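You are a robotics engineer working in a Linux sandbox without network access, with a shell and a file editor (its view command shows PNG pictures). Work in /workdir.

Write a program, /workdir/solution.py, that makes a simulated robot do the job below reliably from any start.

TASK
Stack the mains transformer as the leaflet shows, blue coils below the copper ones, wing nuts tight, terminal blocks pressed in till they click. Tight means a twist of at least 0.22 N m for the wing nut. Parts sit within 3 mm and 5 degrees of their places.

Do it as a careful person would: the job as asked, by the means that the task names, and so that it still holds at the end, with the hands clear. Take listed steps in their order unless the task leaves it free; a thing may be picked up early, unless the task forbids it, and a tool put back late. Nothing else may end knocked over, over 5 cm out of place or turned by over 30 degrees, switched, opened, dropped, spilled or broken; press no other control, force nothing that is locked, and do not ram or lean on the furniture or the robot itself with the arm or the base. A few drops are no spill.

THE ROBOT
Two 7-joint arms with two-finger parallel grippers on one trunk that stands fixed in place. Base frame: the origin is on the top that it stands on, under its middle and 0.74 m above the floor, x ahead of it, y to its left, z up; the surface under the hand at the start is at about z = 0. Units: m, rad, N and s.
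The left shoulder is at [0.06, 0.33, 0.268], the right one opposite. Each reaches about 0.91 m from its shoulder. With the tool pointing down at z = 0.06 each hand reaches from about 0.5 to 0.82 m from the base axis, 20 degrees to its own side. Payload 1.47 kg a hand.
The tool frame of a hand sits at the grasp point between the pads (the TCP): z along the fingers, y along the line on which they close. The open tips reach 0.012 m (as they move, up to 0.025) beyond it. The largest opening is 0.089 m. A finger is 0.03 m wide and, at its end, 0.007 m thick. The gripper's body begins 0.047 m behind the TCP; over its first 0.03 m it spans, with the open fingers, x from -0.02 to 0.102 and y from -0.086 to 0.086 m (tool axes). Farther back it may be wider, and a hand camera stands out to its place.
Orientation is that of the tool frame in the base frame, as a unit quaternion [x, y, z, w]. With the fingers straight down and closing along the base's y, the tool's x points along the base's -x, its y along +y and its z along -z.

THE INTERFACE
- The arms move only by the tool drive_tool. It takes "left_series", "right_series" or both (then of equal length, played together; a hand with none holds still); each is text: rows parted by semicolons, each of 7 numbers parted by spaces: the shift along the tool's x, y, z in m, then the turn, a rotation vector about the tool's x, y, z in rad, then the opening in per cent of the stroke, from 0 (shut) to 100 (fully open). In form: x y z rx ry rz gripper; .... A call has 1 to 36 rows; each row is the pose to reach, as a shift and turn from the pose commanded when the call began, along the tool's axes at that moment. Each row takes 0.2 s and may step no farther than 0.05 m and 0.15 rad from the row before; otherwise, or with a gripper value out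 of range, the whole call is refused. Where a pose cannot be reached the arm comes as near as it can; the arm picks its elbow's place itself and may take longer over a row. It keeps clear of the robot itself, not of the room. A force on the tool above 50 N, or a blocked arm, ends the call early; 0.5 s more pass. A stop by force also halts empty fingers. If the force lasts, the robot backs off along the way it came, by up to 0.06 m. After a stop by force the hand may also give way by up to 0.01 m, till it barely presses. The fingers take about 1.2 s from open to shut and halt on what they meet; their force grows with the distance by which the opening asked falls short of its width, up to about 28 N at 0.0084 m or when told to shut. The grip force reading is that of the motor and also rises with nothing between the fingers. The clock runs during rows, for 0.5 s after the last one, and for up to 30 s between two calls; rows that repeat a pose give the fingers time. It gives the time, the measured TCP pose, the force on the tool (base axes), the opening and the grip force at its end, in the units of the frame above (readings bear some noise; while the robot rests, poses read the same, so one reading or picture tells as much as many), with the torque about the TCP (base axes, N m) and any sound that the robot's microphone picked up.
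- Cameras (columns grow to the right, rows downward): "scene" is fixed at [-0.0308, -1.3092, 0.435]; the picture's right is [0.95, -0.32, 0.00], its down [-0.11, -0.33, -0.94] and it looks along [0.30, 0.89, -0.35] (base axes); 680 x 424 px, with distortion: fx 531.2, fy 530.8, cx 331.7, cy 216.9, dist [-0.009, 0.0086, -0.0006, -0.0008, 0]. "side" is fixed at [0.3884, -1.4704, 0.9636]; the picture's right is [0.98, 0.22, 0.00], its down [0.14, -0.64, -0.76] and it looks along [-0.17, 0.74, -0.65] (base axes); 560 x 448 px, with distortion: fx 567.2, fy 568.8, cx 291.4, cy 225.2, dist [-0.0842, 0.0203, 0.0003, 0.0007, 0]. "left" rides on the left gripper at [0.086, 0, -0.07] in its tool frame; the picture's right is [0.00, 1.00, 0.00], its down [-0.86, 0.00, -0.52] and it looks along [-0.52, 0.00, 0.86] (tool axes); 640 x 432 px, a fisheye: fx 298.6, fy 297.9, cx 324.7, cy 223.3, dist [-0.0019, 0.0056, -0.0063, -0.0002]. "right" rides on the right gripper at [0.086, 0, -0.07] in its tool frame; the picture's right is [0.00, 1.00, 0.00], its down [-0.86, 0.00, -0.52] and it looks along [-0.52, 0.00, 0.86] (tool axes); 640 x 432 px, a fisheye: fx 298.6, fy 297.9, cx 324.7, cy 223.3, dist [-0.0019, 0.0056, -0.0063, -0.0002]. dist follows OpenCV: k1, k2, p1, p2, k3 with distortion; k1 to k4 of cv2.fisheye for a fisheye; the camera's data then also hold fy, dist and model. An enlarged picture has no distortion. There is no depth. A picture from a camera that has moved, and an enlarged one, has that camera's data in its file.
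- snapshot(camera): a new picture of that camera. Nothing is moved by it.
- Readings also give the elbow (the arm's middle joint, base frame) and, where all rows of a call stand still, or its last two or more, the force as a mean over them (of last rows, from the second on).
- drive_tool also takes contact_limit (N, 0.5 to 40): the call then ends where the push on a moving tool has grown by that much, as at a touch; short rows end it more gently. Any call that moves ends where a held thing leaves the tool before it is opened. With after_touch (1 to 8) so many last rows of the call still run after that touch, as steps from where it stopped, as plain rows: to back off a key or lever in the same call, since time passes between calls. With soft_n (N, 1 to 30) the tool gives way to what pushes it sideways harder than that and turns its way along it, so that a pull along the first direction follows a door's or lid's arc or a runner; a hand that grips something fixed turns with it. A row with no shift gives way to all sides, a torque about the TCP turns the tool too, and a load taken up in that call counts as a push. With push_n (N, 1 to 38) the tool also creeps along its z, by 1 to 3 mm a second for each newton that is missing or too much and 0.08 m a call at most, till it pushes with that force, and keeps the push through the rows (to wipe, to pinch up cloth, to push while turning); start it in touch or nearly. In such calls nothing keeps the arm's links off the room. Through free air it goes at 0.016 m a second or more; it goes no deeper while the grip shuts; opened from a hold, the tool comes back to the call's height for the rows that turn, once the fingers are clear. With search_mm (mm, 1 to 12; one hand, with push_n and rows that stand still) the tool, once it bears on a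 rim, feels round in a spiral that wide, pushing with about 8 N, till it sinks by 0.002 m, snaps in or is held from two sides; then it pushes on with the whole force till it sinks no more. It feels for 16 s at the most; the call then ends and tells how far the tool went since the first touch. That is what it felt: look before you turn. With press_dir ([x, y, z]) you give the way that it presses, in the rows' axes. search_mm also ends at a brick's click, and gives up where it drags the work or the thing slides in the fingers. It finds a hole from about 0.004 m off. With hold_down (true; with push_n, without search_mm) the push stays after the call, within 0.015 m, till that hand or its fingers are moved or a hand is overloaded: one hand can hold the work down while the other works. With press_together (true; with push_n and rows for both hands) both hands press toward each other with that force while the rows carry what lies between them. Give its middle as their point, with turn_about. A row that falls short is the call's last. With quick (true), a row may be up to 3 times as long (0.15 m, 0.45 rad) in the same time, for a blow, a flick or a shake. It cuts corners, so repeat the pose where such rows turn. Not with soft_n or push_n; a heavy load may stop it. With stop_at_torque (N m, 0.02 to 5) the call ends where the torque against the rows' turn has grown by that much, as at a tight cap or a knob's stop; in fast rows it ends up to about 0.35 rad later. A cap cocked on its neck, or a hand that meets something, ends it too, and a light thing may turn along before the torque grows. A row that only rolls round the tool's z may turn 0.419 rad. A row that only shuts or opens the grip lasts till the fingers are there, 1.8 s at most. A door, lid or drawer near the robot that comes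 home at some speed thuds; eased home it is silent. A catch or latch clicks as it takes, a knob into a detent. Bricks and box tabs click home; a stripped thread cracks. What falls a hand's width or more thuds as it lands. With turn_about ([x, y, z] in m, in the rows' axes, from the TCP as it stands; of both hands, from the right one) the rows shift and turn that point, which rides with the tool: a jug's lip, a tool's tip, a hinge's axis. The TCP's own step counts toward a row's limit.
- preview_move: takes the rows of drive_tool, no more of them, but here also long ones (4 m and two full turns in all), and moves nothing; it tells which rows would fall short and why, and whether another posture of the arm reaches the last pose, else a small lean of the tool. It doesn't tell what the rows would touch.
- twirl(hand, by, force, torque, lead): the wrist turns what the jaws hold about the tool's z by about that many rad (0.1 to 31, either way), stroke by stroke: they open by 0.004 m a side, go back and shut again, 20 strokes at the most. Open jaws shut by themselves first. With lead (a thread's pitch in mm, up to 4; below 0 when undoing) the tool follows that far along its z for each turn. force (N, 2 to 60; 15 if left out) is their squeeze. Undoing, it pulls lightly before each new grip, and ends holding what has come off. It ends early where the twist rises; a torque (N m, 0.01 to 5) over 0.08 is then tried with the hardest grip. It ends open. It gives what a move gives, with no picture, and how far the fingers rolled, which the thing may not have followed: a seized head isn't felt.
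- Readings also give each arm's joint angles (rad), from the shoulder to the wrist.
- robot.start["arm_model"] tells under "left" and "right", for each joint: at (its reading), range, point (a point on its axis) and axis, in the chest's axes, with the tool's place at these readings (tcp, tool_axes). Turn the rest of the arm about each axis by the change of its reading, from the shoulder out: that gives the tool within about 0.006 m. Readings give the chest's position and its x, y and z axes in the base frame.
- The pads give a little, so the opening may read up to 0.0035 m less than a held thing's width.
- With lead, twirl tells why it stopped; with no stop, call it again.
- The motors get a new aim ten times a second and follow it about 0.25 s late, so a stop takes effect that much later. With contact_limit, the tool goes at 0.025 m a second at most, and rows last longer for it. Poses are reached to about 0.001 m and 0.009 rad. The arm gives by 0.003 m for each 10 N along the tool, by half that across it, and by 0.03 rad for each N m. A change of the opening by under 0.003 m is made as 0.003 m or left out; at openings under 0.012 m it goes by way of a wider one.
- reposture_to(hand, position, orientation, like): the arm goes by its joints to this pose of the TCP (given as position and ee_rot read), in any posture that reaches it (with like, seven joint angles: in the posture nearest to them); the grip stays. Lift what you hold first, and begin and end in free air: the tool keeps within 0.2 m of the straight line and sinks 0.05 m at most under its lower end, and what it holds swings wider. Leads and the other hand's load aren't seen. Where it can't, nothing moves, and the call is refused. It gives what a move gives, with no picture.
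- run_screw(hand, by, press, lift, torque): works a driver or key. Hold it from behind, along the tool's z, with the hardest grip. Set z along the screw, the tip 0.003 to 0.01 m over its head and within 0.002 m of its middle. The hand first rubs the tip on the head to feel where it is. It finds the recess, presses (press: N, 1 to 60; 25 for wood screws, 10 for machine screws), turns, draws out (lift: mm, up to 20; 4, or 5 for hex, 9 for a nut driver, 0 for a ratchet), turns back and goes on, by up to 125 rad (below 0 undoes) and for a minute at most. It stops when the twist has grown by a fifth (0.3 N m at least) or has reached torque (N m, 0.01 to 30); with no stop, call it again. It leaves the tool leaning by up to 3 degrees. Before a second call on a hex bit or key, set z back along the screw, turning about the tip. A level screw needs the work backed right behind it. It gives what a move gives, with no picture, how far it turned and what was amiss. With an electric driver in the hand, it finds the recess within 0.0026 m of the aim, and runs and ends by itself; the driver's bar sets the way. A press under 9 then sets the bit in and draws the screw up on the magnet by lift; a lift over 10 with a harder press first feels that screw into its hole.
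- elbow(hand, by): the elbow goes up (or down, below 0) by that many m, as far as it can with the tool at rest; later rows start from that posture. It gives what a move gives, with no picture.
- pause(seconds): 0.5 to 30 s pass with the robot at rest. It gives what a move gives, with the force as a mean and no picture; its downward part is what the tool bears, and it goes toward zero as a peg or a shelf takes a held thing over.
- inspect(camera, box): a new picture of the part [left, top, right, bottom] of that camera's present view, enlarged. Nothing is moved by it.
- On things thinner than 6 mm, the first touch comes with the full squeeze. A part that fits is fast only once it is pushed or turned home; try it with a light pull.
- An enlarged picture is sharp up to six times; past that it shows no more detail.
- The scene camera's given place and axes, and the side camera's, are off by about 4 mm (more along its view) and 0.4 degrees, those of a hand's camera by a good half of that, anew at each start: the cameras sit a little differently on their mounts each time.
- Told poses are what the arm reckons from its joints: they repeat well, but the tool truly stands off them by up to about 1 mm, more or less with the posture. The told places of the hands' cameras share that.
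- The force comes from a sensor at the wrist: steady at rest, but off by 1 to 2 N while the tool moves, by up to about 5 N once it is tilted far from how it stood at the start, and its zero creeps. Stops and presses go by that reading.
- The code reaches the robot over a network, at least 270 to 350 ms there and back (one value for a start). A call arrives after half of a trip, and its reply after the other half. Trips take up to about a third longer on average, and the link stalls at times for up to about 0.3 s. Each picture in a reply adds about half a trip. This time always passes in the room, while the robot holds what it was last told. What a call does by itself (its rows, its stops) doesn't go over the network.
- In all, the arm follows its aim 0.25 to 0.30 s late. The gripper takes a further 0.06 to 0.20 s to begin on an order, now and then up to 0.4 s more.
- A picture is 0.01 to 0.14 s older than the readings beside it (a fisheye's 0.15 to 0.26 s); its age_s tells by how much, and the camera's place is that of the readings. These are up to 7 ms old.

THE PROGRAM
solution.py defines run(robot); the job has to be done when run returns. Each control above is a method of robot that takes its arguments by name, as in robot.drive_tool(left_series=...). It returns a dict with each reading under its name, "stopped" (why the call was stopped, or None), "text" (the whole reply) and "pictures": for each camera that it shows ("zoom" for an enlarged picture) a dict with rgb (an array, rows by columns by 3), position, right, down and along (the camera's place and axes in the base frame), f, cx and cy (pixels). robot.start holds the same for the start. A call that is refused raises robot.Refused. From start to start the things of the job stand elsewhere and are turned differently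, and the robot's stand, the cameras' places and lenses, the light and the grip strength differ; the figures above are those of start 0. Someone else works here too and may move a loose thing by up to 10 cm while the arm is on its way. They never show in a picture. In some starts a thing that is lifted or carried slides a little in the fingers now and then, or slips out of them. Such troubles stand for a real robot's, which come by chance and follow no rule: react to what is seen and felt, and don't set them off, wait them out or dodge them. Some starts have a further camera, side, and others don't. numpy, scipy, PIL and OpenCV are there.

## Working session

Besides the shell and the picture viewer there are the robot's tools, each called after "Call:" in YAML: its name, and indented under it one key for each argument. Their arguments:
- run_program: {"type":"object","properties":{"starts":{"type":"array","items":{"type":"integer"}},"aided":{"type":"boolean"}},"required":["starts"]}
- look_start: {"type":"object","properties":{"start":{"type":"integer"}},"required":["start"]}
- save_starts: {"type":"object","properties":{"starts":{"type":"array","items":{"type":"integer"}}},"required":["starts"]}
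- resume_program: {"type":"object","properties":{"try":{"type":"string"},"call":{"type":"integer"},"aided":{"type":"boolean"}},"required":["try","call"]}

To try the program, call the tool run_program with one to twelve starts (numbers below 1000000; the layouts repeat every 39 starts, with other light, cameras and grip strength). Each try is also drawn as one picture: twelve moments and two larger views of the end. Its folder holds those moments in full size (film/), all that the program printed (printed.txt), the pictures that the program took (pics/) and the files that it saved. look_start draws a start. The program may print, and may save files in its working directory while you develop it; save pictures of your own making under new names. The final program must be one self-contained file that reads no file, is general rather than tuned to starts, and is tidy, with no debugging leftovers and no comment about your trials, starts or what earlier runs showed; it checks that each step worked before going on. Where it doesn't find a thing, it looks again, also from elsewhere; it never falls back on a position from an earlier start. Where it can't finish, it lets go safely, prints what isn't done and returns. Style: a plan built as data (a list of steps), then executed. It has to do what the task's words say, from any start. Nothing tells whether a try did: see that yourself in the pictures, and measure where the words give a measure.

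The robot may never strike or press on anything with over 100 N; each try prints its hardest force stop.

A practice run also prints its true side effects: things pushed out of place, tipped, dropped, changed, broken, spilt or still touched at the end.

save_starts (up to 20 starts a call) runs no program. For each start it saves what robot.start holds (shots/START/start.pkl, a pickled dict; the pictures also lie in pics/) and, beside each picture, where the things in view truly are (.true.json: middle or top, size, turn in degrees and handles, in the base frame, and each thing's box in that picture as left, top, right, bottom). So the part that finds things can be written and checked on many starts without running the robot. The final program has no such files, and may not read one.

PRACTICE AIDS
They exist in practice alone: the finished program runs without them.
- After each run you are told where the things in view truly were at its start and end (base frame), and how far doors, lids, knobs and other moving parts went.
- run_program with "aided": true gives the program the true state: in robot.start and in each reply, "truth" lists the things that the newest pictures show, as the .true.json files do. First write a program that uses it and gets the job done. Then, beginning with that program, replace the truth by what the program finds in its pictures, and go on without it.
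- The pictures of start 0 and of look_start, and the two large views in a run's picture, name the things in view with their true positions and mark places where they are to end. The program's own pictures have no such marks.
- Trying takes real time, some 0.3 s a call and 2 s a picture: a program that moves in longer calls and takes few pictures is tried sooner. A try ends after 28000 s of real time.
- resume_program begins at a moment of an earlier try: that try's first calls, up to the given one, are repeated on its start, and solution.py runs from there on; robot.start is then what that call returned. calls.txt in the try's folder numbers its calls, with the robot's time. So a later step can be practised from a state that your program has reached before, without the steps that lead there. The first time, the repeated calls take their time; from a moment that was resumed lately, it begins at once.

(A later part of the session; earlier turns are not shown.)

```bash
cd /workdir && cat src/f_planner.py src/h_plan.py
```

```text
# ---------------------------------------------------------------- choosing grips and routes

LEANS = (math.radians(-32), math.radians(62))
FINGER_ROOM, LET_GO_ROOM = 6 * MM, 3 * MM       # between a pad and the part, going in and coming out
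PAD_HALF_WIDTH, TIP_THICKNESS, TIP_CLEAR = 15.5 * MM, 7 * MM, 0.7 * MM
ASLANT = 0.17                                   # how far the closing axis may be off the level
LOOK_HEIGHT, CARRY_HEIGHT, HIGH_UP = 70 * MM, 70 * MM, 0.25
EXTRA_LEG, GOOD_ROUTE, BAD_ROUTE = 1.5, 2.0, 11.0


@dataclass(eq=False)
class Grip:
    tool: np.ndarray        # in the part's frame
    width: float
    cost: float
    rough: bool = False     # whether the part may well shift as the fingers close


@dataclass(eq=False)
class Seat:
    """Where a part is to go. It is lowered the last rise over or into the holder."""
    pose: np.ndarray        # in the frame of the holder, or of the base if there is none
    holder: Thing = None
    rise: float = 0.0
    leans: tuple = LEANS

    @property
    def place(self):
        return self.holder.pose @ self.pose if self.holder else self.pose

    def settled(self, shape):
        """How a part lies once it is let go here; one that can roll will."""
        if self.holder:
            return self.place
        return max(similar_poses(shape, levelled(shape, self.place, 0)), key=lambda each: round(abs(each[2, X]), 2))

    def holds(self, thing):
        """Whether the thing sits in the seat, or is so nearly on a leg or stud that it cannot be elsewhere."""
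        miss = (thing.pose - self.place)[:3, 3]
        if thing.shape.spins:
            return np.hypot(*miss[:2]) < 4 * MM and -11 * MM < miss[Z] < 3 * MM and thing.pose[2, Z] > 0.99
        askew = min(angle_between(thing.pose, self.place @ same) for same in thing.shape.alike)
        sideways, turned = (4 * MM, 0.15) if self.rise else (2 * MM, 0.05)
        return np.linalg.norm(miss / (sideways, sideways, 3 * MM)) < 1 and askew < turned


@dataclass(eq=False)
class Leg:
    """One carry of a part, from where it lies to a seat."""
    thing: Thing
    hand: Hand
    grip: Grip
    seat: Seat
    last: bool
    views: list = ()        # pictures of the seat's holder
    taken_at: np.ndarray = None

    @property
    def start(self):
        return self.thing.pose @ self.grip.tool

    @property
    def end(self):
        return self.seat.place @ self.grip.tool


def best_cover(patch, floors):
    """Where the middle of the pads' tip goes (tool x, z) for both pads to cover the patch, clear of the floors."""
    tips = np.dstack(np.meshgrid(np.arange(-16, 16.1, 1), np.arange(-8, 16.1, 0.25))).reshape(-1, 2) * MM
    tips += patch[:, ::2].mean(0)
    for down, depth in floors:
        tips = tips[tips @ down + PAD_HALF_WIDTH * abs(down[0]) <= depth + 1e-6]
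    if not len(tips):
        return None, 0.0
    offset = patch[:, ::2] - tips[:, None]
    inside = np.clip(np.minimum(PAD_HALF_WIDTH - abs(offset[..., 0]), -offset[..., 1]) / (3.5 * MM), 0, 1)
    cover = np.min([inside[:, side * (patch[:, Y] - patch[:, Y].mean()) > -1 * MM].mean(1) for side in (1, -1)], 0)
    best = np.argmax(cover - 2 * abs(tips[:, 0] - patch[:, X].mean()) - tips[:, 1])
    return tips[best], float(cover[best])


@functools.cache
def grips_of(kind):
    """All ways to hold a part with the closing axis about level and the tips clear of what it lies on."""
    shape, grips = SHAPES[kind], {}
    for faces, sign, angle in itertools.product(shape.pinches, (1, -1), np.arange(24) * math.pi / 12):
        axis, ahead = sign * faces.axis, np.eye(3)[Z if abs(faces.axis[Z]) < 0.5 else Y]
        frame = make_pose(np.stack([np.cross(axis, ahead), axis, ahead], 1), (0, 0, 0)) @ turn(Y, angle)
        lying = [side @ frame for side in undersides(shape)]
        floors = [(-pose[2, :3:2], pose[2, 3] - abs(pose[2, Y]) * (faces.width / 2 + TIP_THICKNESS) + dip)
                  for pose in lying if abs(pose[2, Y]) < ASLANT and LEANS[0] < lean_of(pose) < LEANS[1]
                  for dip in {-TIP_CLEAR, shape.dip or -TIP_CLEAR}]
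        for from_and_to in itertools.combinations_with_replacement(floors, 2):
            tip, cover = best_cover(to_local(frame, faces.patch), from_and_to)
            if cover > shape.least_cover:
                tool = frame @ shift(tip[0], 0, tip[1] - tip_reach(faces.width))
                if spares(kind, tool, faces.width):
                    grips[np.round(tool, 5).tobytes()] = Grip(tool, faces.width, 2.5 * (1 - cover) + faces.cost)
    return list(grips.values())


def spares(kind, tool, width):
    """Whether the open hand keeps clear of the part."""
    return clearance(moved_balls(tool, hand_balls(width + 2 * FINGER_ROOM)), [Thing(kind, np.eye(4))]) > 2 * MM


def rough_grips(thing, shallow):
    """Pinches from all round on whatever lies between the pads, with the tips that far above the part's
    lowest point. They serve only to move it out of a corner."""
    grips = []
    points = to_world(thing.pose, thing.shape.outline(np.ones(3))[:, :3])
    depth = thing.pose[2, 3] - points[:, Z].min() - shallow
    for heading, lean in itertools.product(np.arange(24) * math.pi / 12, np.radians(np.arange(-30, 61, 15))):
        frame = tool_pose(thing.pose[:3, 3], heading, lean)
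        local = to_local(frame, points)
        local = local[np.linalg.norm(local, axis=1) < 0.06]
        tip, cover = best_cover(local, [(-frame[2, :3:2], depth)])
        if cover > 0.08:
            across = local[(abs(local[:, X] - tip[0]) < PAD_HALF_WIDTH) & (local[:, Z] < tip[1] + 2 * MM), Y]
            width = 2 * MM * math.ceil(np.ptp(across) / (2 * MM))
            tool = inverse(thing.pose) @ frame @ shift(tip[0], (across.min() + across.max()) / 2, tip[1] - tip_reach(width))
            if width < STROKE - 2 * FINGER_ROOM and spares(thing.kind, tool, width):
                grips.append(Grip(tool, width, 2.5 * (1 - cover), True))
    narrowest = min((grip.width for grip in grips), default=0)
    return [replace(grip, cost=grip.cost + min(14 * (grip.width / narrowest - 1), 6)) for grip in grips]


class Planner:
    """Finds the hand, the grip and the stops by which a part gets to its seat."""

    def __init__(self, bench, hands):
        self.bench, self.hands = bench, hands
        self.failed = []        # hands and the tool poses at which they had no luck

    def tool_costs(self, hand, tools, width, thing, pose, rise, placing):
        """What speaks against working at the tool poses, coming down from above (inf: impossible)."""
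        joints, costs = hand.arm.solve_many(tools)
        for other, tool in self.failed:
            if other is hand:
                costs += 2 * (np.linalg.norm((tools - tool)[:, :3] * (0.1, 0.1, 0.1, 1), axis=(1, 2)) < 0.045)
        good = np.flatnonzero(np.isfinite(costs))
        if len(good):
            tools, top = tools[good], rise + (LOOK_HEIGHT / 2 if placing else LOOK_HEIGHT)
            obstacles, floor = self.bench.obstacles(hand, thing), floor_of(thing.shape, pose) + 1.5 * MM
            room, way = LET_GO_ROOM if placing else FINGER_ROOM, np.c_[way_up(tools), np.zeros(len(tools))][:, None]
            balls = moved_balls(tools, np.vstack([tip_balls(width), hand_balls(width + 2 * room)]))
            balls = np.hstack([balls, hand.arm.link_balls(joints[good])]) + thing.shape.dip * placing * way
            under = clearance(balls, obstacles, below=floor)
            beside = np.min([clearance(balls + height * way, obstacles, above=floor)
                             for height in np.linspace(0, top, 2 + int(top / 0.025))], 0)
            squeeze = np.maximum(-0.6 * MM - under, 1.5 * MM - beside)
            costs[good] += (0.5 * hand.arm.solve_many(raised(tools, top, way[:, 0, :3]))[1]
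                            + 1.8 * abs(lean_of(tools)) + 2 * abs(tools[:, 2, Y])
                            + np.clip(1 - beside / (12 * MM), 0, 1) + (squeeze > 0) * (6 + squeeze / MM))
            costs[good[squeeze > (0 if placing else 2 * MM)]] = np.inf
        return costs

    def costs(self, thing, poses, placing, rise=0.0, allowed=LEANS, grips=None):
        """Costs by pose, hand and grip of taking the thing from, or putting it in, each of the poses."""
        grips = grips or grips_of(thing.kind)
        widths = np.array([grip.width for grip in grips])
        tools = np.array(poses)[:, None] @ np.array([grip.tool for grip in grips])
        leans = lean_of(tools)
        usable = ((abs(tools[..., 2, Y]) < ASLANT + slant_of(thing.shape, poses[-1]))
                  & (leans > allowed[0] - 0.03) & (leans < allowed[1] + 0.03))
        costs = np.full((len(self.hands), *usable.shape), np.inf)
        for width in set(widths[usable.any(0)]):
            chosen = usable & (widths == width)
            first, back = alike_among(tools[chosen], 0.2 * MM)
            for k, hand in enumerate(self.hands):
                costs[k, chosen] = self.tool_costs(hand, tools[chosen][first], width, thing, poses[0], rise,
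                                                   placing)[back]
        return costs.swapaxes(0, 1) + [grip.cost / 2 for grip in grips]

    def stops(self, thing, seat, sides):
        """Groups of seats in which the thing could wait for another grip, the likeliest first."""
        groups = []
        for board in self.bench.of_kind("board") if thing.kind == "terminal" else []:
            for side in (1, -1):
                slot = shift(0, side * 35 * MM, BOARD_TOP + 8 * MM)
                if clearance(np.r_[(board.pose @ slot)[:3, 3], 0.02][None], self.bench.besides(board, thing)) > 0:
                    groups.append([Seat(slot @ turn(Z, angle), board, 7 * MM) for angle in (0, math.pi)])
        halfway = (thing.pose[:2, 3] + 2 * seat.place[:2, 3]) / 3
        for spot in itertools.islice(self.bench.free_spots(thing, halfway), 12):
            groups.append([Seat(spot @ turn(Z, k * math.pi / 6) @ side) for side in sides for k in range(12)])
        return sorted(groups, key=lambda group: sum(gap_between(group[0].place, tool) < 0.08 for _, tool in self.failed))

    def leg(self, thing, costs, seat, last):
        hand, grip = np.unravel_index(costs.argmin(), costs.shape)
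        return Leg(thing, self.hands[hand], grips_of(thing.kind)[grip], seat, last)

    def first_leg(self, thing, seat):
        """The first leg of the cheapest route, of up to three legs, from where the thing is to the seat."""
        start = self.costs(thing, [thing.pose], False)[0]
        seats = [replace(seat, pose=seat.pose @ same)
                 for same in (symmetries(12) if thing.shape.spins else thing.shape.alike)]
        ends = self.costs(thing, [each.place for each in seats], True, seat.rise, seat.leans)
        direct = (start + ends).min((1, 2))
        best, leg = direct.min(), self.leg(thing, start + ends[direct.argmin()], seats[direct.argmin()], True)
        firsts, lasts = [], []
        for count, group in enumerate(self.stops(thing, seat, standing_poses(thing.shape))):
            if best < GOOD_ROUTE + 1.5 * count or np.isinf(start).all() or np.isinf(ends).all():
                break
            poses = [stop.place for stop in group]
            settled = [stop.settled(thing.shape) for stop in group]
            for stop, put, take in zip(group, self.costs(thing, poses, True, group[0].rise),
                                       self.costs(thing, settled, False)):
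                firsts.append(((start + put).min() + EXTRA_LEG, stop, start + put, take))
                lasts.append(((take + ends.min(0)).min(), stop, put))
            firsts, lasts = ([entry for entry in entries if np.isfinite(entry[0])] for entries in (firsts, lasts))
            for there, stop, costs, take in sorted(firsts, key=lambda entry: entry[0])[:60]:
                onward = min([(take + ends.min(0)).min()]
                             + [(take + put).min() + EXTRA_LEG + rest_cost
                                for rest_cost, _, put in sorted(lasts, key=lambda entry: entry[0])[:30]])
                if there + onward < best:
                    best, leg = there + onward, self.leg(thing, costs, stop, False)
        if np.isinf(ends).all():
            raise GiveUp(f"no hand can reach the {thing.kind}'s place")
        with contextlib.suppress(Lost):
            if best > BAD_ROUTE and (start.min() > BAD_ROUTE / 2 or np.isinf(best)):
                return self.out_of_corner(thing, seat)
        if np.isinf(best):
            raise Lost(f"no hand can take the {thing.kind} as it seems to lie")
        return leg

    def out_of_corner(self, thing, seat):
        """A leg that moves the thing to a free spot with any grip that gets at it."""
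        height = 2 * (thing.pose[2, 3] - lowest_of(thing.shape, thing.pose))
        options = [(grips, self.costs(thing, [thing.pose], False, grips=grips)[0])
                   for grips in (grips_of(thing.kind), *(rough_grips(thing, TIP_CLEAR + share * height)
                                                         for share in (0, 0.3, 0.55))) if grips]
        for grips, start in sorted(options, key=lambda option: option[1].min() + 2 * option[0][0].rough):
            with contextlib.suppress(GiveUp):
                return self.to_stop(thing, thing.pose, seat, grips, start)
        raise Lost(f"no hand gets at the {thing.kind}")

    def to_stop(self, thing, taken_at, seat, grips, start):
        """A leg that just sets the thing down elsewhere; start has the costs by hand and grip of holding it."""
        as_taken = make_pose(taken_at[:3, :3], (0, 0, taken_at[2, 3] - lowest_of(thing.shape, taken_at)))
        sides = [*standing_poses(thing.shape) * (not grips[0].rough), as_taken]
        legs = []
        for group in self.stops(thing, seat, sides) if np.isfinite(start).any() else []:
            costs = start + self.costs(thing, [stop.place for stop in group], True, group[0].rise, grips=grips)
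            if np.isfinite(costs.min()):
                again = self.costs(thing, [stop.settled(thing.shape) for stop in group], False).min((1, 2))
                costs += np.minimum(again, BAD_ROUTE)[:, None, None]
                stop, hand, grip = np.unravel_index(costs.argmin(), costs.shape)
                legs.append((costs.min() + 0.3 * len(legs),
                             Leg(thing, self.hands[hand], grips[grip], group[stop], False, taken_at=taken_at)))
                if costs.min() - start.min() < GOOD_ROUTE + 1.5 * len(legs):
                    break
        if not legs:
            raise GiveUp(f"there is no way to set the {thing.kind} down elsewhere")
        return min(legs, key=lambda entry: entry[0])[1]

    def way_out(self, leg):
        """A leg that sets the hand's load down with the grip that it has."""
        start = np.array([[0 if hand is leg.hand else np.inf] for hand in self.hands])
        return self.to_stop(leg.thing, leg.taken_at, leg.seat, [leg.grip], start)

    def hands_for(self, place):
        """The hands, first the one that is more at ease pointing straight down on the place."""
        def cost(hand):
            radius, bearing = polar(place, hand.arm.base)[:2]
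            tools = np.array([raised(tool_pose(place[:3, 3], bearing), height) for height in (0.02, 0.07)])
            return min(hand.arm.solve(tools)[1].sum(), 9 + radius) - 0.5 * hand.calibrated
        return sorted(self.hands, key=cost)

    def are_free(self, hand, poses):
        """For each pose, whether the hand can be there, clear of all things."""
        joints, costs = hand.arm.solve(poses)
        balls = np.hstack([moved_balls(poses, hand.balls()), hand.arm.link_balls(joints)])
        return np.isfinite(costs) & (clearance(balls, self.bench.obstacles(hand, hand.load)) > 2 * MM)

    def retreat(self, hand, goal):
        """A way to one side and up, for a hand that cannot simply rise; the side toward the goal comes first."""
        start, ahead = hand.aim, math.atan2(*(goal - hand.aim)[1::-1, 3])
        upright = tool_pose(start[:3, 3], heading_of(start))
        for step, angle, pose in itertools.product((0.08, 0.16), (0, 0.9, -0.9, 1.8, -1.8, math.pi), (start, upright)):
            aside = shift(step * math.cos(ahead + angle), step * math.sin(ahead + angle)) @ pose
            poses = between(start, aside) + between(aside, raised(aside, max(HIGH_UP + 0.03 - aside[2, 3], 0.02)))
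            if self.are_free(hand, np.array(poses)).all() and hand.would_reach(poses):
                return poses
        return []

    def path(self, hand, end, onward=()):
        """A swing of the wrist round the arm's base, high enough above all things, to the end pose."""
        balls, obstacles = hand.balls(), self.bench.obstacles(hand, hand.load)
        paths = []
        for bulge in (0.0, -0.08, 0.08, -0.16, 0.16, -0.28):
            poses = hand.arc_to(end, bulge)
            count, shares = len(poses), np.linspace(0, 1, len(poses))
            spread = moved_balls(poses, balls)
            lowest = (spread[..., 2] - spread[..., 3]).min(1)
            lifts = np.maximum(CARRY_HEIGHT - lowest, 0) if count > 3 else np.zeros(count)
            margins = np.clip(np.minimum(shares, 1 - shares) * count * 6 * MM, 1 * MM, 18 * MM)
            for _ in range(16):
                spread = moved_balls(np.array([raised(*pair) for pair in zip(poses, lifts)]), balls)
                blocked = clearance(spread, obstacles) < margins
                lifts += 0.02 * blocked
                if not blocked.any():
                    break
            heights = np.pad(poses[:, 2, 3] + lifts, 1, mode="edge")
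            poses[:, 2, 3] = np.max([heights[:-2], heights[1:-1], heights[2:]], 0)
            joints, costs = hand.arm.solve(poses[1:])
            if not blocked.any() and clearance(hand.arm.link_balls(joints), obstacles[:-1]).min() > 0:
                paths.append((min(costs.max(), 9) + 10 * lifts.max() + 2 * abs(bulge), [*poses, end]))
                if paths[-1][0] < 1.2:
                    break
        for _, poses in sorted(paths, key=lambda entry: entry[0]):
            if hand.would_reach([*poses, *onward]):
                return poses
        return None


# ---------------------------------------------------------------- the leaflet's steps

@dataclass
class Fit:
    """Bring a part to its seat."""
    kind: str
    x: float            # the part's middle along its holder (mm)
    z: float            # and its height (mm)
    rise: float         # how far it is lowered over its leg or stud (mm)
    finish: callable = Worker.put
    holder: str = "core"
    leans: tuple = LEANS

    def __call__(self, worker):
        holder = worker.bench.of_kind(self.holder)[0]
        worker.fit(self.kind, Seat(shift(self.x * MM, 0, self.z * MM), holder, self.rise * MM, self.leans), self.finish)


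def pair(kind, x, bottom, height, over):
    return [(kind, Fit(kind, side * x, bottom + height / 2, over - bottom)) for side in (1, -1)]


PLAN = [
    ("finding the parts", Worker.find_everything),
    *pair("spacer", LEG, PLATE_TOP, 6, LEG_TOP),
    *pair("blue coil", LEG, PLATE_TOP + 6, 28, LEG_TOP),
    *pair("spacer", LEG, PLATE_TOP + 34, 6, LEG_TOP),
    *pair("copper coil", LEG, PLATE_TOP + 40, 28, LEG_TOP),
    ("yoke", Fit("yoke", 0, LEG_TOP + 12, 0)),
    *pair("sleeve", STUD, COLLAR_TOP, 94, STUD_TOP),
    ("bar", Fit("bar", 0, BAR_TOP - 4, STUD_TOP - BAR_TOP + 8)),
    *pair("washer", STUD, BAR_TOP, 3, STUD_TOP),
    *(("nut", Fit("nut", side * STUD, STUD_TOP + 6.3, 4.2, leans=(LEANS[0], QUARTER))) for side in (1, -1)),
    ("tightening the nuts", Worker.retighten),
    *(("terminal", Fit("terminal", side * SOCKET, 4 + 8, 7, Worker.plug, "bar", (0, 0))) for side in (1, -1)),
]


def run(robot):
    worker, done = Worker(robot), 0
    try:
        for _, step in PLAN:
            step(worker)
            done += 1
    except (Trouble, robot.Refused) as trouble:
        print(f"Stopped: {trouble}. Not done: {', '.join(name for name, _ in PLAN[done:])}.")
    worker.withdraw()
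```

```bash
cd /workdir && sed -n 1,300p src/g_worker.py
```

```text
# ---------------------------------------------------------------- working with the hands

KNOWN_SUPPORT, SEEN_SUPPORT, GOOD_SUPPORT = 0.45, 0.6, 0.8
SIDE_STEP, HOVER = 45 * MM, 12 * MM
NEAR_BY, FROM_AFAR = 0.21, 0.32      # heights of the tool for looking round a point
ON_STUD = np.array([0.5 * MM, 0.5 * MM, 3 * MM, 0.01, 0.01, 0.1])
PITCH, WINGS_BELOW_TCP, WING_ROOM = 1.25 * MM, 28.2 * MM, 48 * MM
STROKE_END, FAST_ROLL, TIGHT = 1.3, 0.4, 0.36
NUT_DOWN, STROKES_A_NUT = (BAR_TOP + 3 + 10.5) * MM, 36
CLICK_PUSH, LEGS_A_PART = 26, 14
SHALLOW_GRIP = 0.6      # for a grip that costs more, the finger tips feel for the floor
STANDING = np.array([1.5 * MM, 1.5 * MM, 0.7 * MM, 0.003, 0.003, 0.02])
FEELERS = MM * np.array([(0, 0), (1, 0), (-1, 0), (0, 1), (0, -1), (1.2, 1.2), (-1.2, 1.2), (-1.2, -1.2), (1.2, -1.2)])
# Hand, place of the TCP and heading for pictures of the bench; the second round looks from elsewhere.
SURVEYS = [[("left", 0.33, 0.17, 0), ("left", 0.36, 0.4, 0), ("right", 0.33, -0.8, 0), ("right", 0.33, -0.55, 0),
            ("right", 0.36, -0.3, 0), ("right", 0.33, -0.05, 0)],
           [("right", x, y, heading) for x, heading in ((0.22, -QUARTER), (0.42, QUARTER))
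            for y in (-0.68, -0.48, -0.15, 0.02)]
           + [("left", x, y, heading) for x, heading in ((0.22, -QUARTER), (0.42, QUARTER)) for y in (0.15, 0.5)]]
TILES = list(itertools.product((0.15, 0.43), (-0.39, -0.13, 0.13, 0.39)))     # to search, with y from the core


class Worker:
    def __init__(self, robot):
        self.robot, self.bench = robot, Bench()
        self.hands = {name: Hand(robot, name) for name in ("right", "left")}
        self.planner = Planner(self.bench, list(self.hands.values()))
        self.parked = set()

    # ---- getting about

    def travel(self, hand, pose, onward=()):
        for other in self.hands.values():
            if other is not hand:
                self.park(other)
        self.swing(hand, pose, onward)

    def swing(self, hand, pose, onward=()):
        """Goes to the pose, in a posture from which the poses onward can be reached too."""
        self.parked.discard(hand)
        if np.linalg.norm(to_twist(inverse(hand.pose) @ pose) * (1, 1, 1, 0.1, 0.1, 0.1)) < 12 * MM:
            return hand.follow([pose])
        hand.lift_elbow()
        for straighten in (False, True):
            if straighten:
                self.straighten(hand, pose)
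            path = self.planner.path(hand, pose, onward)
            if path:
                with contextlib.suppress(OutOfReach):
                    return hand.follow(path)
        raise OutOfReach(f"the {hand.name} arm finds no way there")

    def straighten(self, hand, goal):
        """Rises, and goes by the joints to a plain posture high up on the way to the goal."""
        first, last = polar(np.array([hand.pose, goal]) @ shift(z=-WRIST), hand.arm.base)
        hops = np.linspace(first, last, 2 + int(abs(last - first)[1] / 1.1))
        plain = np.array([from_polar((np.clip(radius, 0.32, 0.42), bearing, 0.4, 0, 0), hand.arm.base)
                          for radius, bearing in hops[:, :2]])
        plain[-1] = plain[-1] @ turn(Z, np.clip(last[3], -2.4, 2.4))
        for height in (0.24, 0.36):
            with contextlib.suppress(OutOfReach):
                hand.follow([shift(*(plain[0] - hand.aim)[:2, 3] * (height > 0.3) / 2, max(height - hand.aim[2, 3], 0))
                             @ hand.aim])
        for pose in plain:
            if hand.pose[2, 3] < HIGH_UP or not hand.reposture(pose):
                hand.follow(self.planner.retreat(hand, pose))
                if hand.pose[2, 3] > HIGH_UP:
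                    hand.reposture(pose)

    def park(self, hand):
        if hand not in self.parked:
            self.swing(hand, from_polar((0.34, math.copysign(1.2, hand.arm.base[1]), 0.36, 0, 0), hand.arm.base))
            self.parked.add(hand)

    # ---- looking

    def survey(self, stations):
        pictures = []
        for name, x, y, heading in stations:
            if self.bench.area[1] - 0.15 < y < self.bench.area[3] + 0.15:
                with contextlib.suppress(Trouble):
                    self.travel(self.hands[name], tool_pose((x, y, 0.38), heading, 0.26))
                    pictures.append(self.hands[name].snapshot())
        return pictures

    def find_kinds(self, kinds, pictures):
        """Finds the core and the things of the kinds, adding rounds of pictures until none is missing."""
        bench = self.bench
        bench.things = bench.of_kind("robot")
        for count, stations in enumerate(SURVEYS, 1):
            if len(pictures) < count:
                pictures.append(self.survey(stations))
            views = sum(pictures[:count], [])
            if (bench.of_kind("core") or bench.find_core(views)) and bench.find_kit(kinds, views):
                break
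        if not bench.of_kind("core"):
            raise GiveUp("the core is not to be seen")

    def find_everything(self):
        """Finds the large things, fits the cameras' mounts on them, and then finds all things anew."""
        pictures = []
        self.find_kinds(LANDMARKS, pictures)
        for hand in self.hands.values():
            self.calibrate(hand)
        self.find_kinds(KIT, pictures)

    def look_round(self, hand, point, height, size):
        """Enlarged pictures of a point from several sides, with the tool about so high above the bench."""
        radius, bearing = polar(shift(*point), hand.arm.base)[:2]
        middle = from_polar((np.clip(radius, 0.22, 0.62 - 0.4 * height), bearing, height, 0, 0), hand.arm.base)[:3, 3]
        poses = np.array([tool_pose(middle + lift * UP, bearing - twist, lean) @ shift(0.3 * (height - NEAR_BY))
                          for twist, lean, lift in ((-2.0, 0, 0), (-0.7, 0.45, 0), (0.6, 0, 0.1), (1.9, -0.15, 0))])
        pictures, hand.asked = [], STROKE
        for pose in poses[self.planner.are_free(hand, poses)]:
            with contextlib.suppress(Trouble):
                self.travel(hand, pose)
                pictures.append(hand.zoom(point, size))
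        return pictures

    def look_about(self, point, height, size):
        """Such pictures by the hand that is at ease there, and by the other one if that gets too few."""
        pictures = []
        for hand in self.planner.hands_for(shift(*point)):
            if len(pictures) < 3:
                self.calibrate(hand)
                more = self.look_round(hand, point, height, size)
                pictures = more + pictures * (len(more) < 3)
        return pictures

    def calibrate(self, hand):
        """Fits the camera's mount to views of one thing from several sides."""
        def remoteness(thing):
            return abs(polar(thing.pose, hand.arm.base)[0] - 0.42)

        things = [thing for thing in self.bench.besides(*self.bench.fitted)
                  if thing.kind in ("core", *LANDMARKS) and remoteness(thing) < 0.17]
        for thing in sorted(things, key=lambda thing: remoteness(thing) - 2 * thing.shape.radius)[:2]:
            if hand.calibrated:
                break
            others = self.bench.besides(thing)
            pictures = self.look_round(hand, thing.pose[:3, 3] + 0.03 * UP, NEAR_BY, 2.2 * thing.shape.radius + 0.02)
            if len(pictures) > 2:
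                pose = fit_mount(thing, pictures, others)
                hand.calibrated = min(support(thing.shape, pose, [each], others) for each in pictures) > SEEN_SUPPORT
                thing.pose, hand.mount_error = (pose, hand.mount_error) if hand.calibrated else (thing.pose, np.eye(4))

    def measure(self, thing, pictures, play, spans, least=SEEN_SUPPORT):
        """Fits the thing anew, and tells whether the pictures bear it out."""
        shape, others, step = thing.shape, self.bench.besides(thing), max(1.2 * MM, spans[X] / 25)
        starts = [thing.pose, sweep(shape, thing.pose, pictures, others, spans, step)]
        poses = [refine(shape, start, pictures, others, play, reach=1.25 * step) for start in starts]
        scores = [support(shape, pose, pictures, others) for pose in poses]
        best = int(scores[1] > scores[0] + 0.02)
        thing.score = scores[best]
        if thing.score > least:
            thing.pose = poses[best]
        return thing.score > least

    def look_at(self, hand, thing):
        """Measures a thing that lies free from close by, and tells whether it is there."""
        picture = hand.zoom(thing.pose[:3, 3], 2 * thing.shape.radius + 0.03)
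        shape, expected = thing.shape, thing.pose
        shows_heading = len(shape.alike) < 24 or abs(expected[2, Z]) < 0.9
        for span, angle in ((7 * MM, 0.12), (16 * MM, 0.5)):
            fits = []
            for thing.pose in similar_poses(shape, expected):
                self.measure(thing, [picture], ON_TOP, (span, span, 0, 0, 0, angle * shows_heading))
                fits.append((thing.score - 0.1 * bool(fits), thing.pose))
            thing.score, thing.pose = max(fits, key=lambda fit: fit[0])
            if thing.score > GOOD_SUPPORT:
                break
        return thing.score > SEEN_SUPPORT

    def look_wide(self, place):
        return self.look_about(np.array([*place[:2, 3], 0.03]), FROM_AFAR, 0.4)

    def clues(self, kind, near):
        """Rounds of guesses worth a closer look: round the pose near, and then all over the bench."""
        core = self.bench.of_kind("core")[0]
        tiles = [shift(x, self.bench.room.pose[1, 3] + y) for x, y in TILES]
        for count, place in enumerate([near, *sorted(tiles, key=lambda tile: gap_between(tile, near))]):
            pictures = self.look_wide(place)
            if len(pictures) > 1:
                if not count and gap_between(near, core.pose) < 0.12:
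                    with contextlib.suppress(Moved):
                        self.measure_holder(core, pictures)
                guesses = self.bench.guesses(kind, place, pictures)
                yield [guess.pose for rank, guess in enumerate(guesses[:4]) if self.bench.covers(guess.pose)
                       and guess.score > (KNOWN_SUPPORT if count else 0.1 * rank)]

    def seek(self, kind, near):
        """Finds one more thing of the kind, and makes sure of it from close by."""
        best = Thing(kind, near)
        for guesses in self.clues(kind, near):
            for guess in guesses:
                height, size = max(NEAR_BY, guess[2, 3] + 0.12), 2 * best.shape.radius + 0.07
                pictures = self.look_about(guess[:3, 3], height, size)
                if len(pictures) > 1:
                    best = max(best, self.bench.locate(kind, guess, pictures), key=lambda each: each.score)
                if best.score > 0.85 * best.shape.crisp:
                    break
            if best.score > 0.7 * best.shape.crisp:
                self.bench.things.append(best)
                return best
        raise GiveUp(f"a {kind} is nowhere to be seen")

    def find_again(self, thing):
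        self.bench.things.remove(thing)
        return self.seek(thing.kind, thing.pose)

    def measure_load(self, hand):
        """Fits the load in the fingers, and tells whether it is seen there."""
        thing, gripped = hand.load, hand.pose @ hand.gripped
        picture = hand.zoom(gripped[:3, 3], 2 * thing.shape.radius + 0.02)
        pose, score, slid = fit_load(thing.shape, gripped, picture, self.bench.besides(thing))
        if score > SEEN_SUPPORT:
            thing.pose, hand.in_hand = pose, inverse(hand.pose) @ pose
            hand.gripped = hand.in_hand if slid else hand.gripped
        return score > SEEN_SUPPORT

    def measure_holder(self, holder, pictures, widest=15 * MM):
        """Fits what a part goes onto. It stands level, but each arm sees it a little differently."""
        fitted, before = self.bench.fitted, holder.pose
        level = fitted[holder].pose[2, 3] if holder in fitted else 0.0
        holder.pose = shift(*before[:2, 3], level) @ turn(Z, math.atan2(before[1, 0], before[0, 0]))
        if not any(self.measure(holder, pictures, STANDING, (span, span, 0, 0, 0, 6 * span), least)
                   for span, least in ((3.6 * MM, SEEN_SUPPORT), (widest, KNOWN_SUPPORT))):
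            raise Moved(f"the {holder.kind} is not seen where it was")
        for thing, seat in fitted.items():
            if seat.holder is holder:
                thing.pose = holder.pose @ inverse(before) @ thing.pose

    # ---- taking and putting

    def take(self, leg):
        thing, hand, width, planned, way = leg.thing, leg.hand, leg.grip.width, leg.start, way_up(leg.start)
        hand.asked = width + 2 * FINGER_ROOM
        self.travel(hand, raised(planned, LOOK_HEIGHT, way), [raised(planned, LOOK_HEIGHT / 2, way), planned])
        if not self.look_at(hand, thing):
            raise Lost(f"the {thing.kind} is not where it was")
        grasp = leg.start
        if gap_between(grasp, planned) > 7 * MM or angle_between(grasp, planned) > 0.12:
            raise Replan(f"the {thing.kind} lies a little differently")
        hand.follow([raised(grasp, 45 * MM, way)])
        short = hand.lower(raised(grasp, 4 * MM, way), 3, 3 * MM, way) + 4 * MM
        if short < 6 * MM:
            sunk_tips = moved_balls(raised(grasp, -3 * MM, way), tip_balls(width))
            on_floor = clearance(sunk_tips, self.bench.obstacles(hand, thing)) < -1.5 * MM
            feel = 4 * MM * (leg.grip.cost > SHALLOW_GRIP and on_floor)
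            short = hand.lower(raised(grasp, -feel, way), 2, 1 * MM - feel / 8, way) - feel
        if short > 2.5 * MM:
            hand.follow([raised(grasp, LOOK_HEIGHT, way)])
            raise BadGrip(f"the fingers met something beside the {thing.kind}")
        hand.empty = max(width - 7 * MM, EMPTY) if not leg.grip.rough else EMPTY
        hand.set_fingers(max(hand.empty - 5 * MM, 0))
        if hand.opening < hand.empty or abs(hand.opening - width + 1 * MM) > 2.5 * MM and not leg.grip.rough:
            hand.set_fingers(width + 2 * FINGER_ROOM)
            hand.follow([raised(grasp, LOOK_HEIGHT, way)])
            raise BadGrip(f"the fingers did not close on the {thing.kind}")
        hand.load, leg.taken_at, hand.in_hand = thing, thing.pose, inverse(hand.pose) @ thing.pose
        hand.in_hand = make_pose(inverse(leg.grip.tool)[:3, :3], hand.in_hand[:3, 3])
        hand.in_hand[1, 3] = inverse(leg.grip.tool)[1, 3]
        hand.gripped = hand.in_hand

    def viewpoint(self, leg, side):
        """A tool pose above the seat, to one side and drawn back, from which the camera sees the holder."""
        seat, hand, poses = leg.seat, leg.hand, []
        height = max(seat.rise + LOOK_HEIGHT / 2, STUD_TOP * MM + 0.03 - seat.place[2, 3])
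        above = raised(leg.end, max(height * (seat.holder.kind != "board"), 0.045))
        ahead, across = unit(np.cross(above[:3, Y], -UP)), above[:3, Y]
        for tool in (above @ turn(Y, -share * lean_of(above)) for share in (0, 0.35, 0.7, 1)):
            back = 0.03 + 0.11 * max(math.sin(lean_of(tool)), 0) ** 2
            poses += [shift(*(side * share * SIDE_STEP * across - (back - less) * ahead)) @ tool
                      for less in (0, 0.03, -0.03, 0.06) for share in (1, 0.5)]
        foot = seat.place[:3, 3] * (1, 1, 0)
        eye = hand.lens.told_mount[:3, 3]
        in_sight = ~hidden_by(hand_solids(STROKE)[:1], eye, np.array([to_local(pose, foot) for pose in poses]), -8 * MM)
        return poses[np.argmax(self.planner.are_free(hand, np.array(poses)) * (1 + in_sight))]

    @staticmethod
    def seat_picture(leg):
        return leg.hand.zoom(leg.seat.place[:3, 3] + leg.seat.rise / 2 * UP, max(0.16, 2.4 * leg.thing.shape.radius))

    def view_holder(self, leg):
        """Measures what the part goes onto from both sides, in the posture in which it will be put there."""
        leg.views = []
        for side in (1, -1) if leg.seat.holder else ():
            self.travel(leg.hand, self.viewpoint(leg, side))
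            leg.views.append(self.seat_picture(leg))
        if leg.views:
            self.measure_holder(leg.seat.holder, leg.views)

    def align(self, leg):
        """Brings the load just above its seat, and measures both once more."""
        hand, seat, holder = leg.hand, leg.seat, leg.seat.holder
        for _ in range(3):
            tool = seat.place @ inverse(hand.in_hand)
            self.travel(hand, raised(tool, seat.rise + HOVER * (1 if holder else 3)), [raised(tool, seat.rise / 2), tool])
            expected = inverse(seat.place) @ hand.load.pose
            if not self.measure_load(hand) and holder:
```

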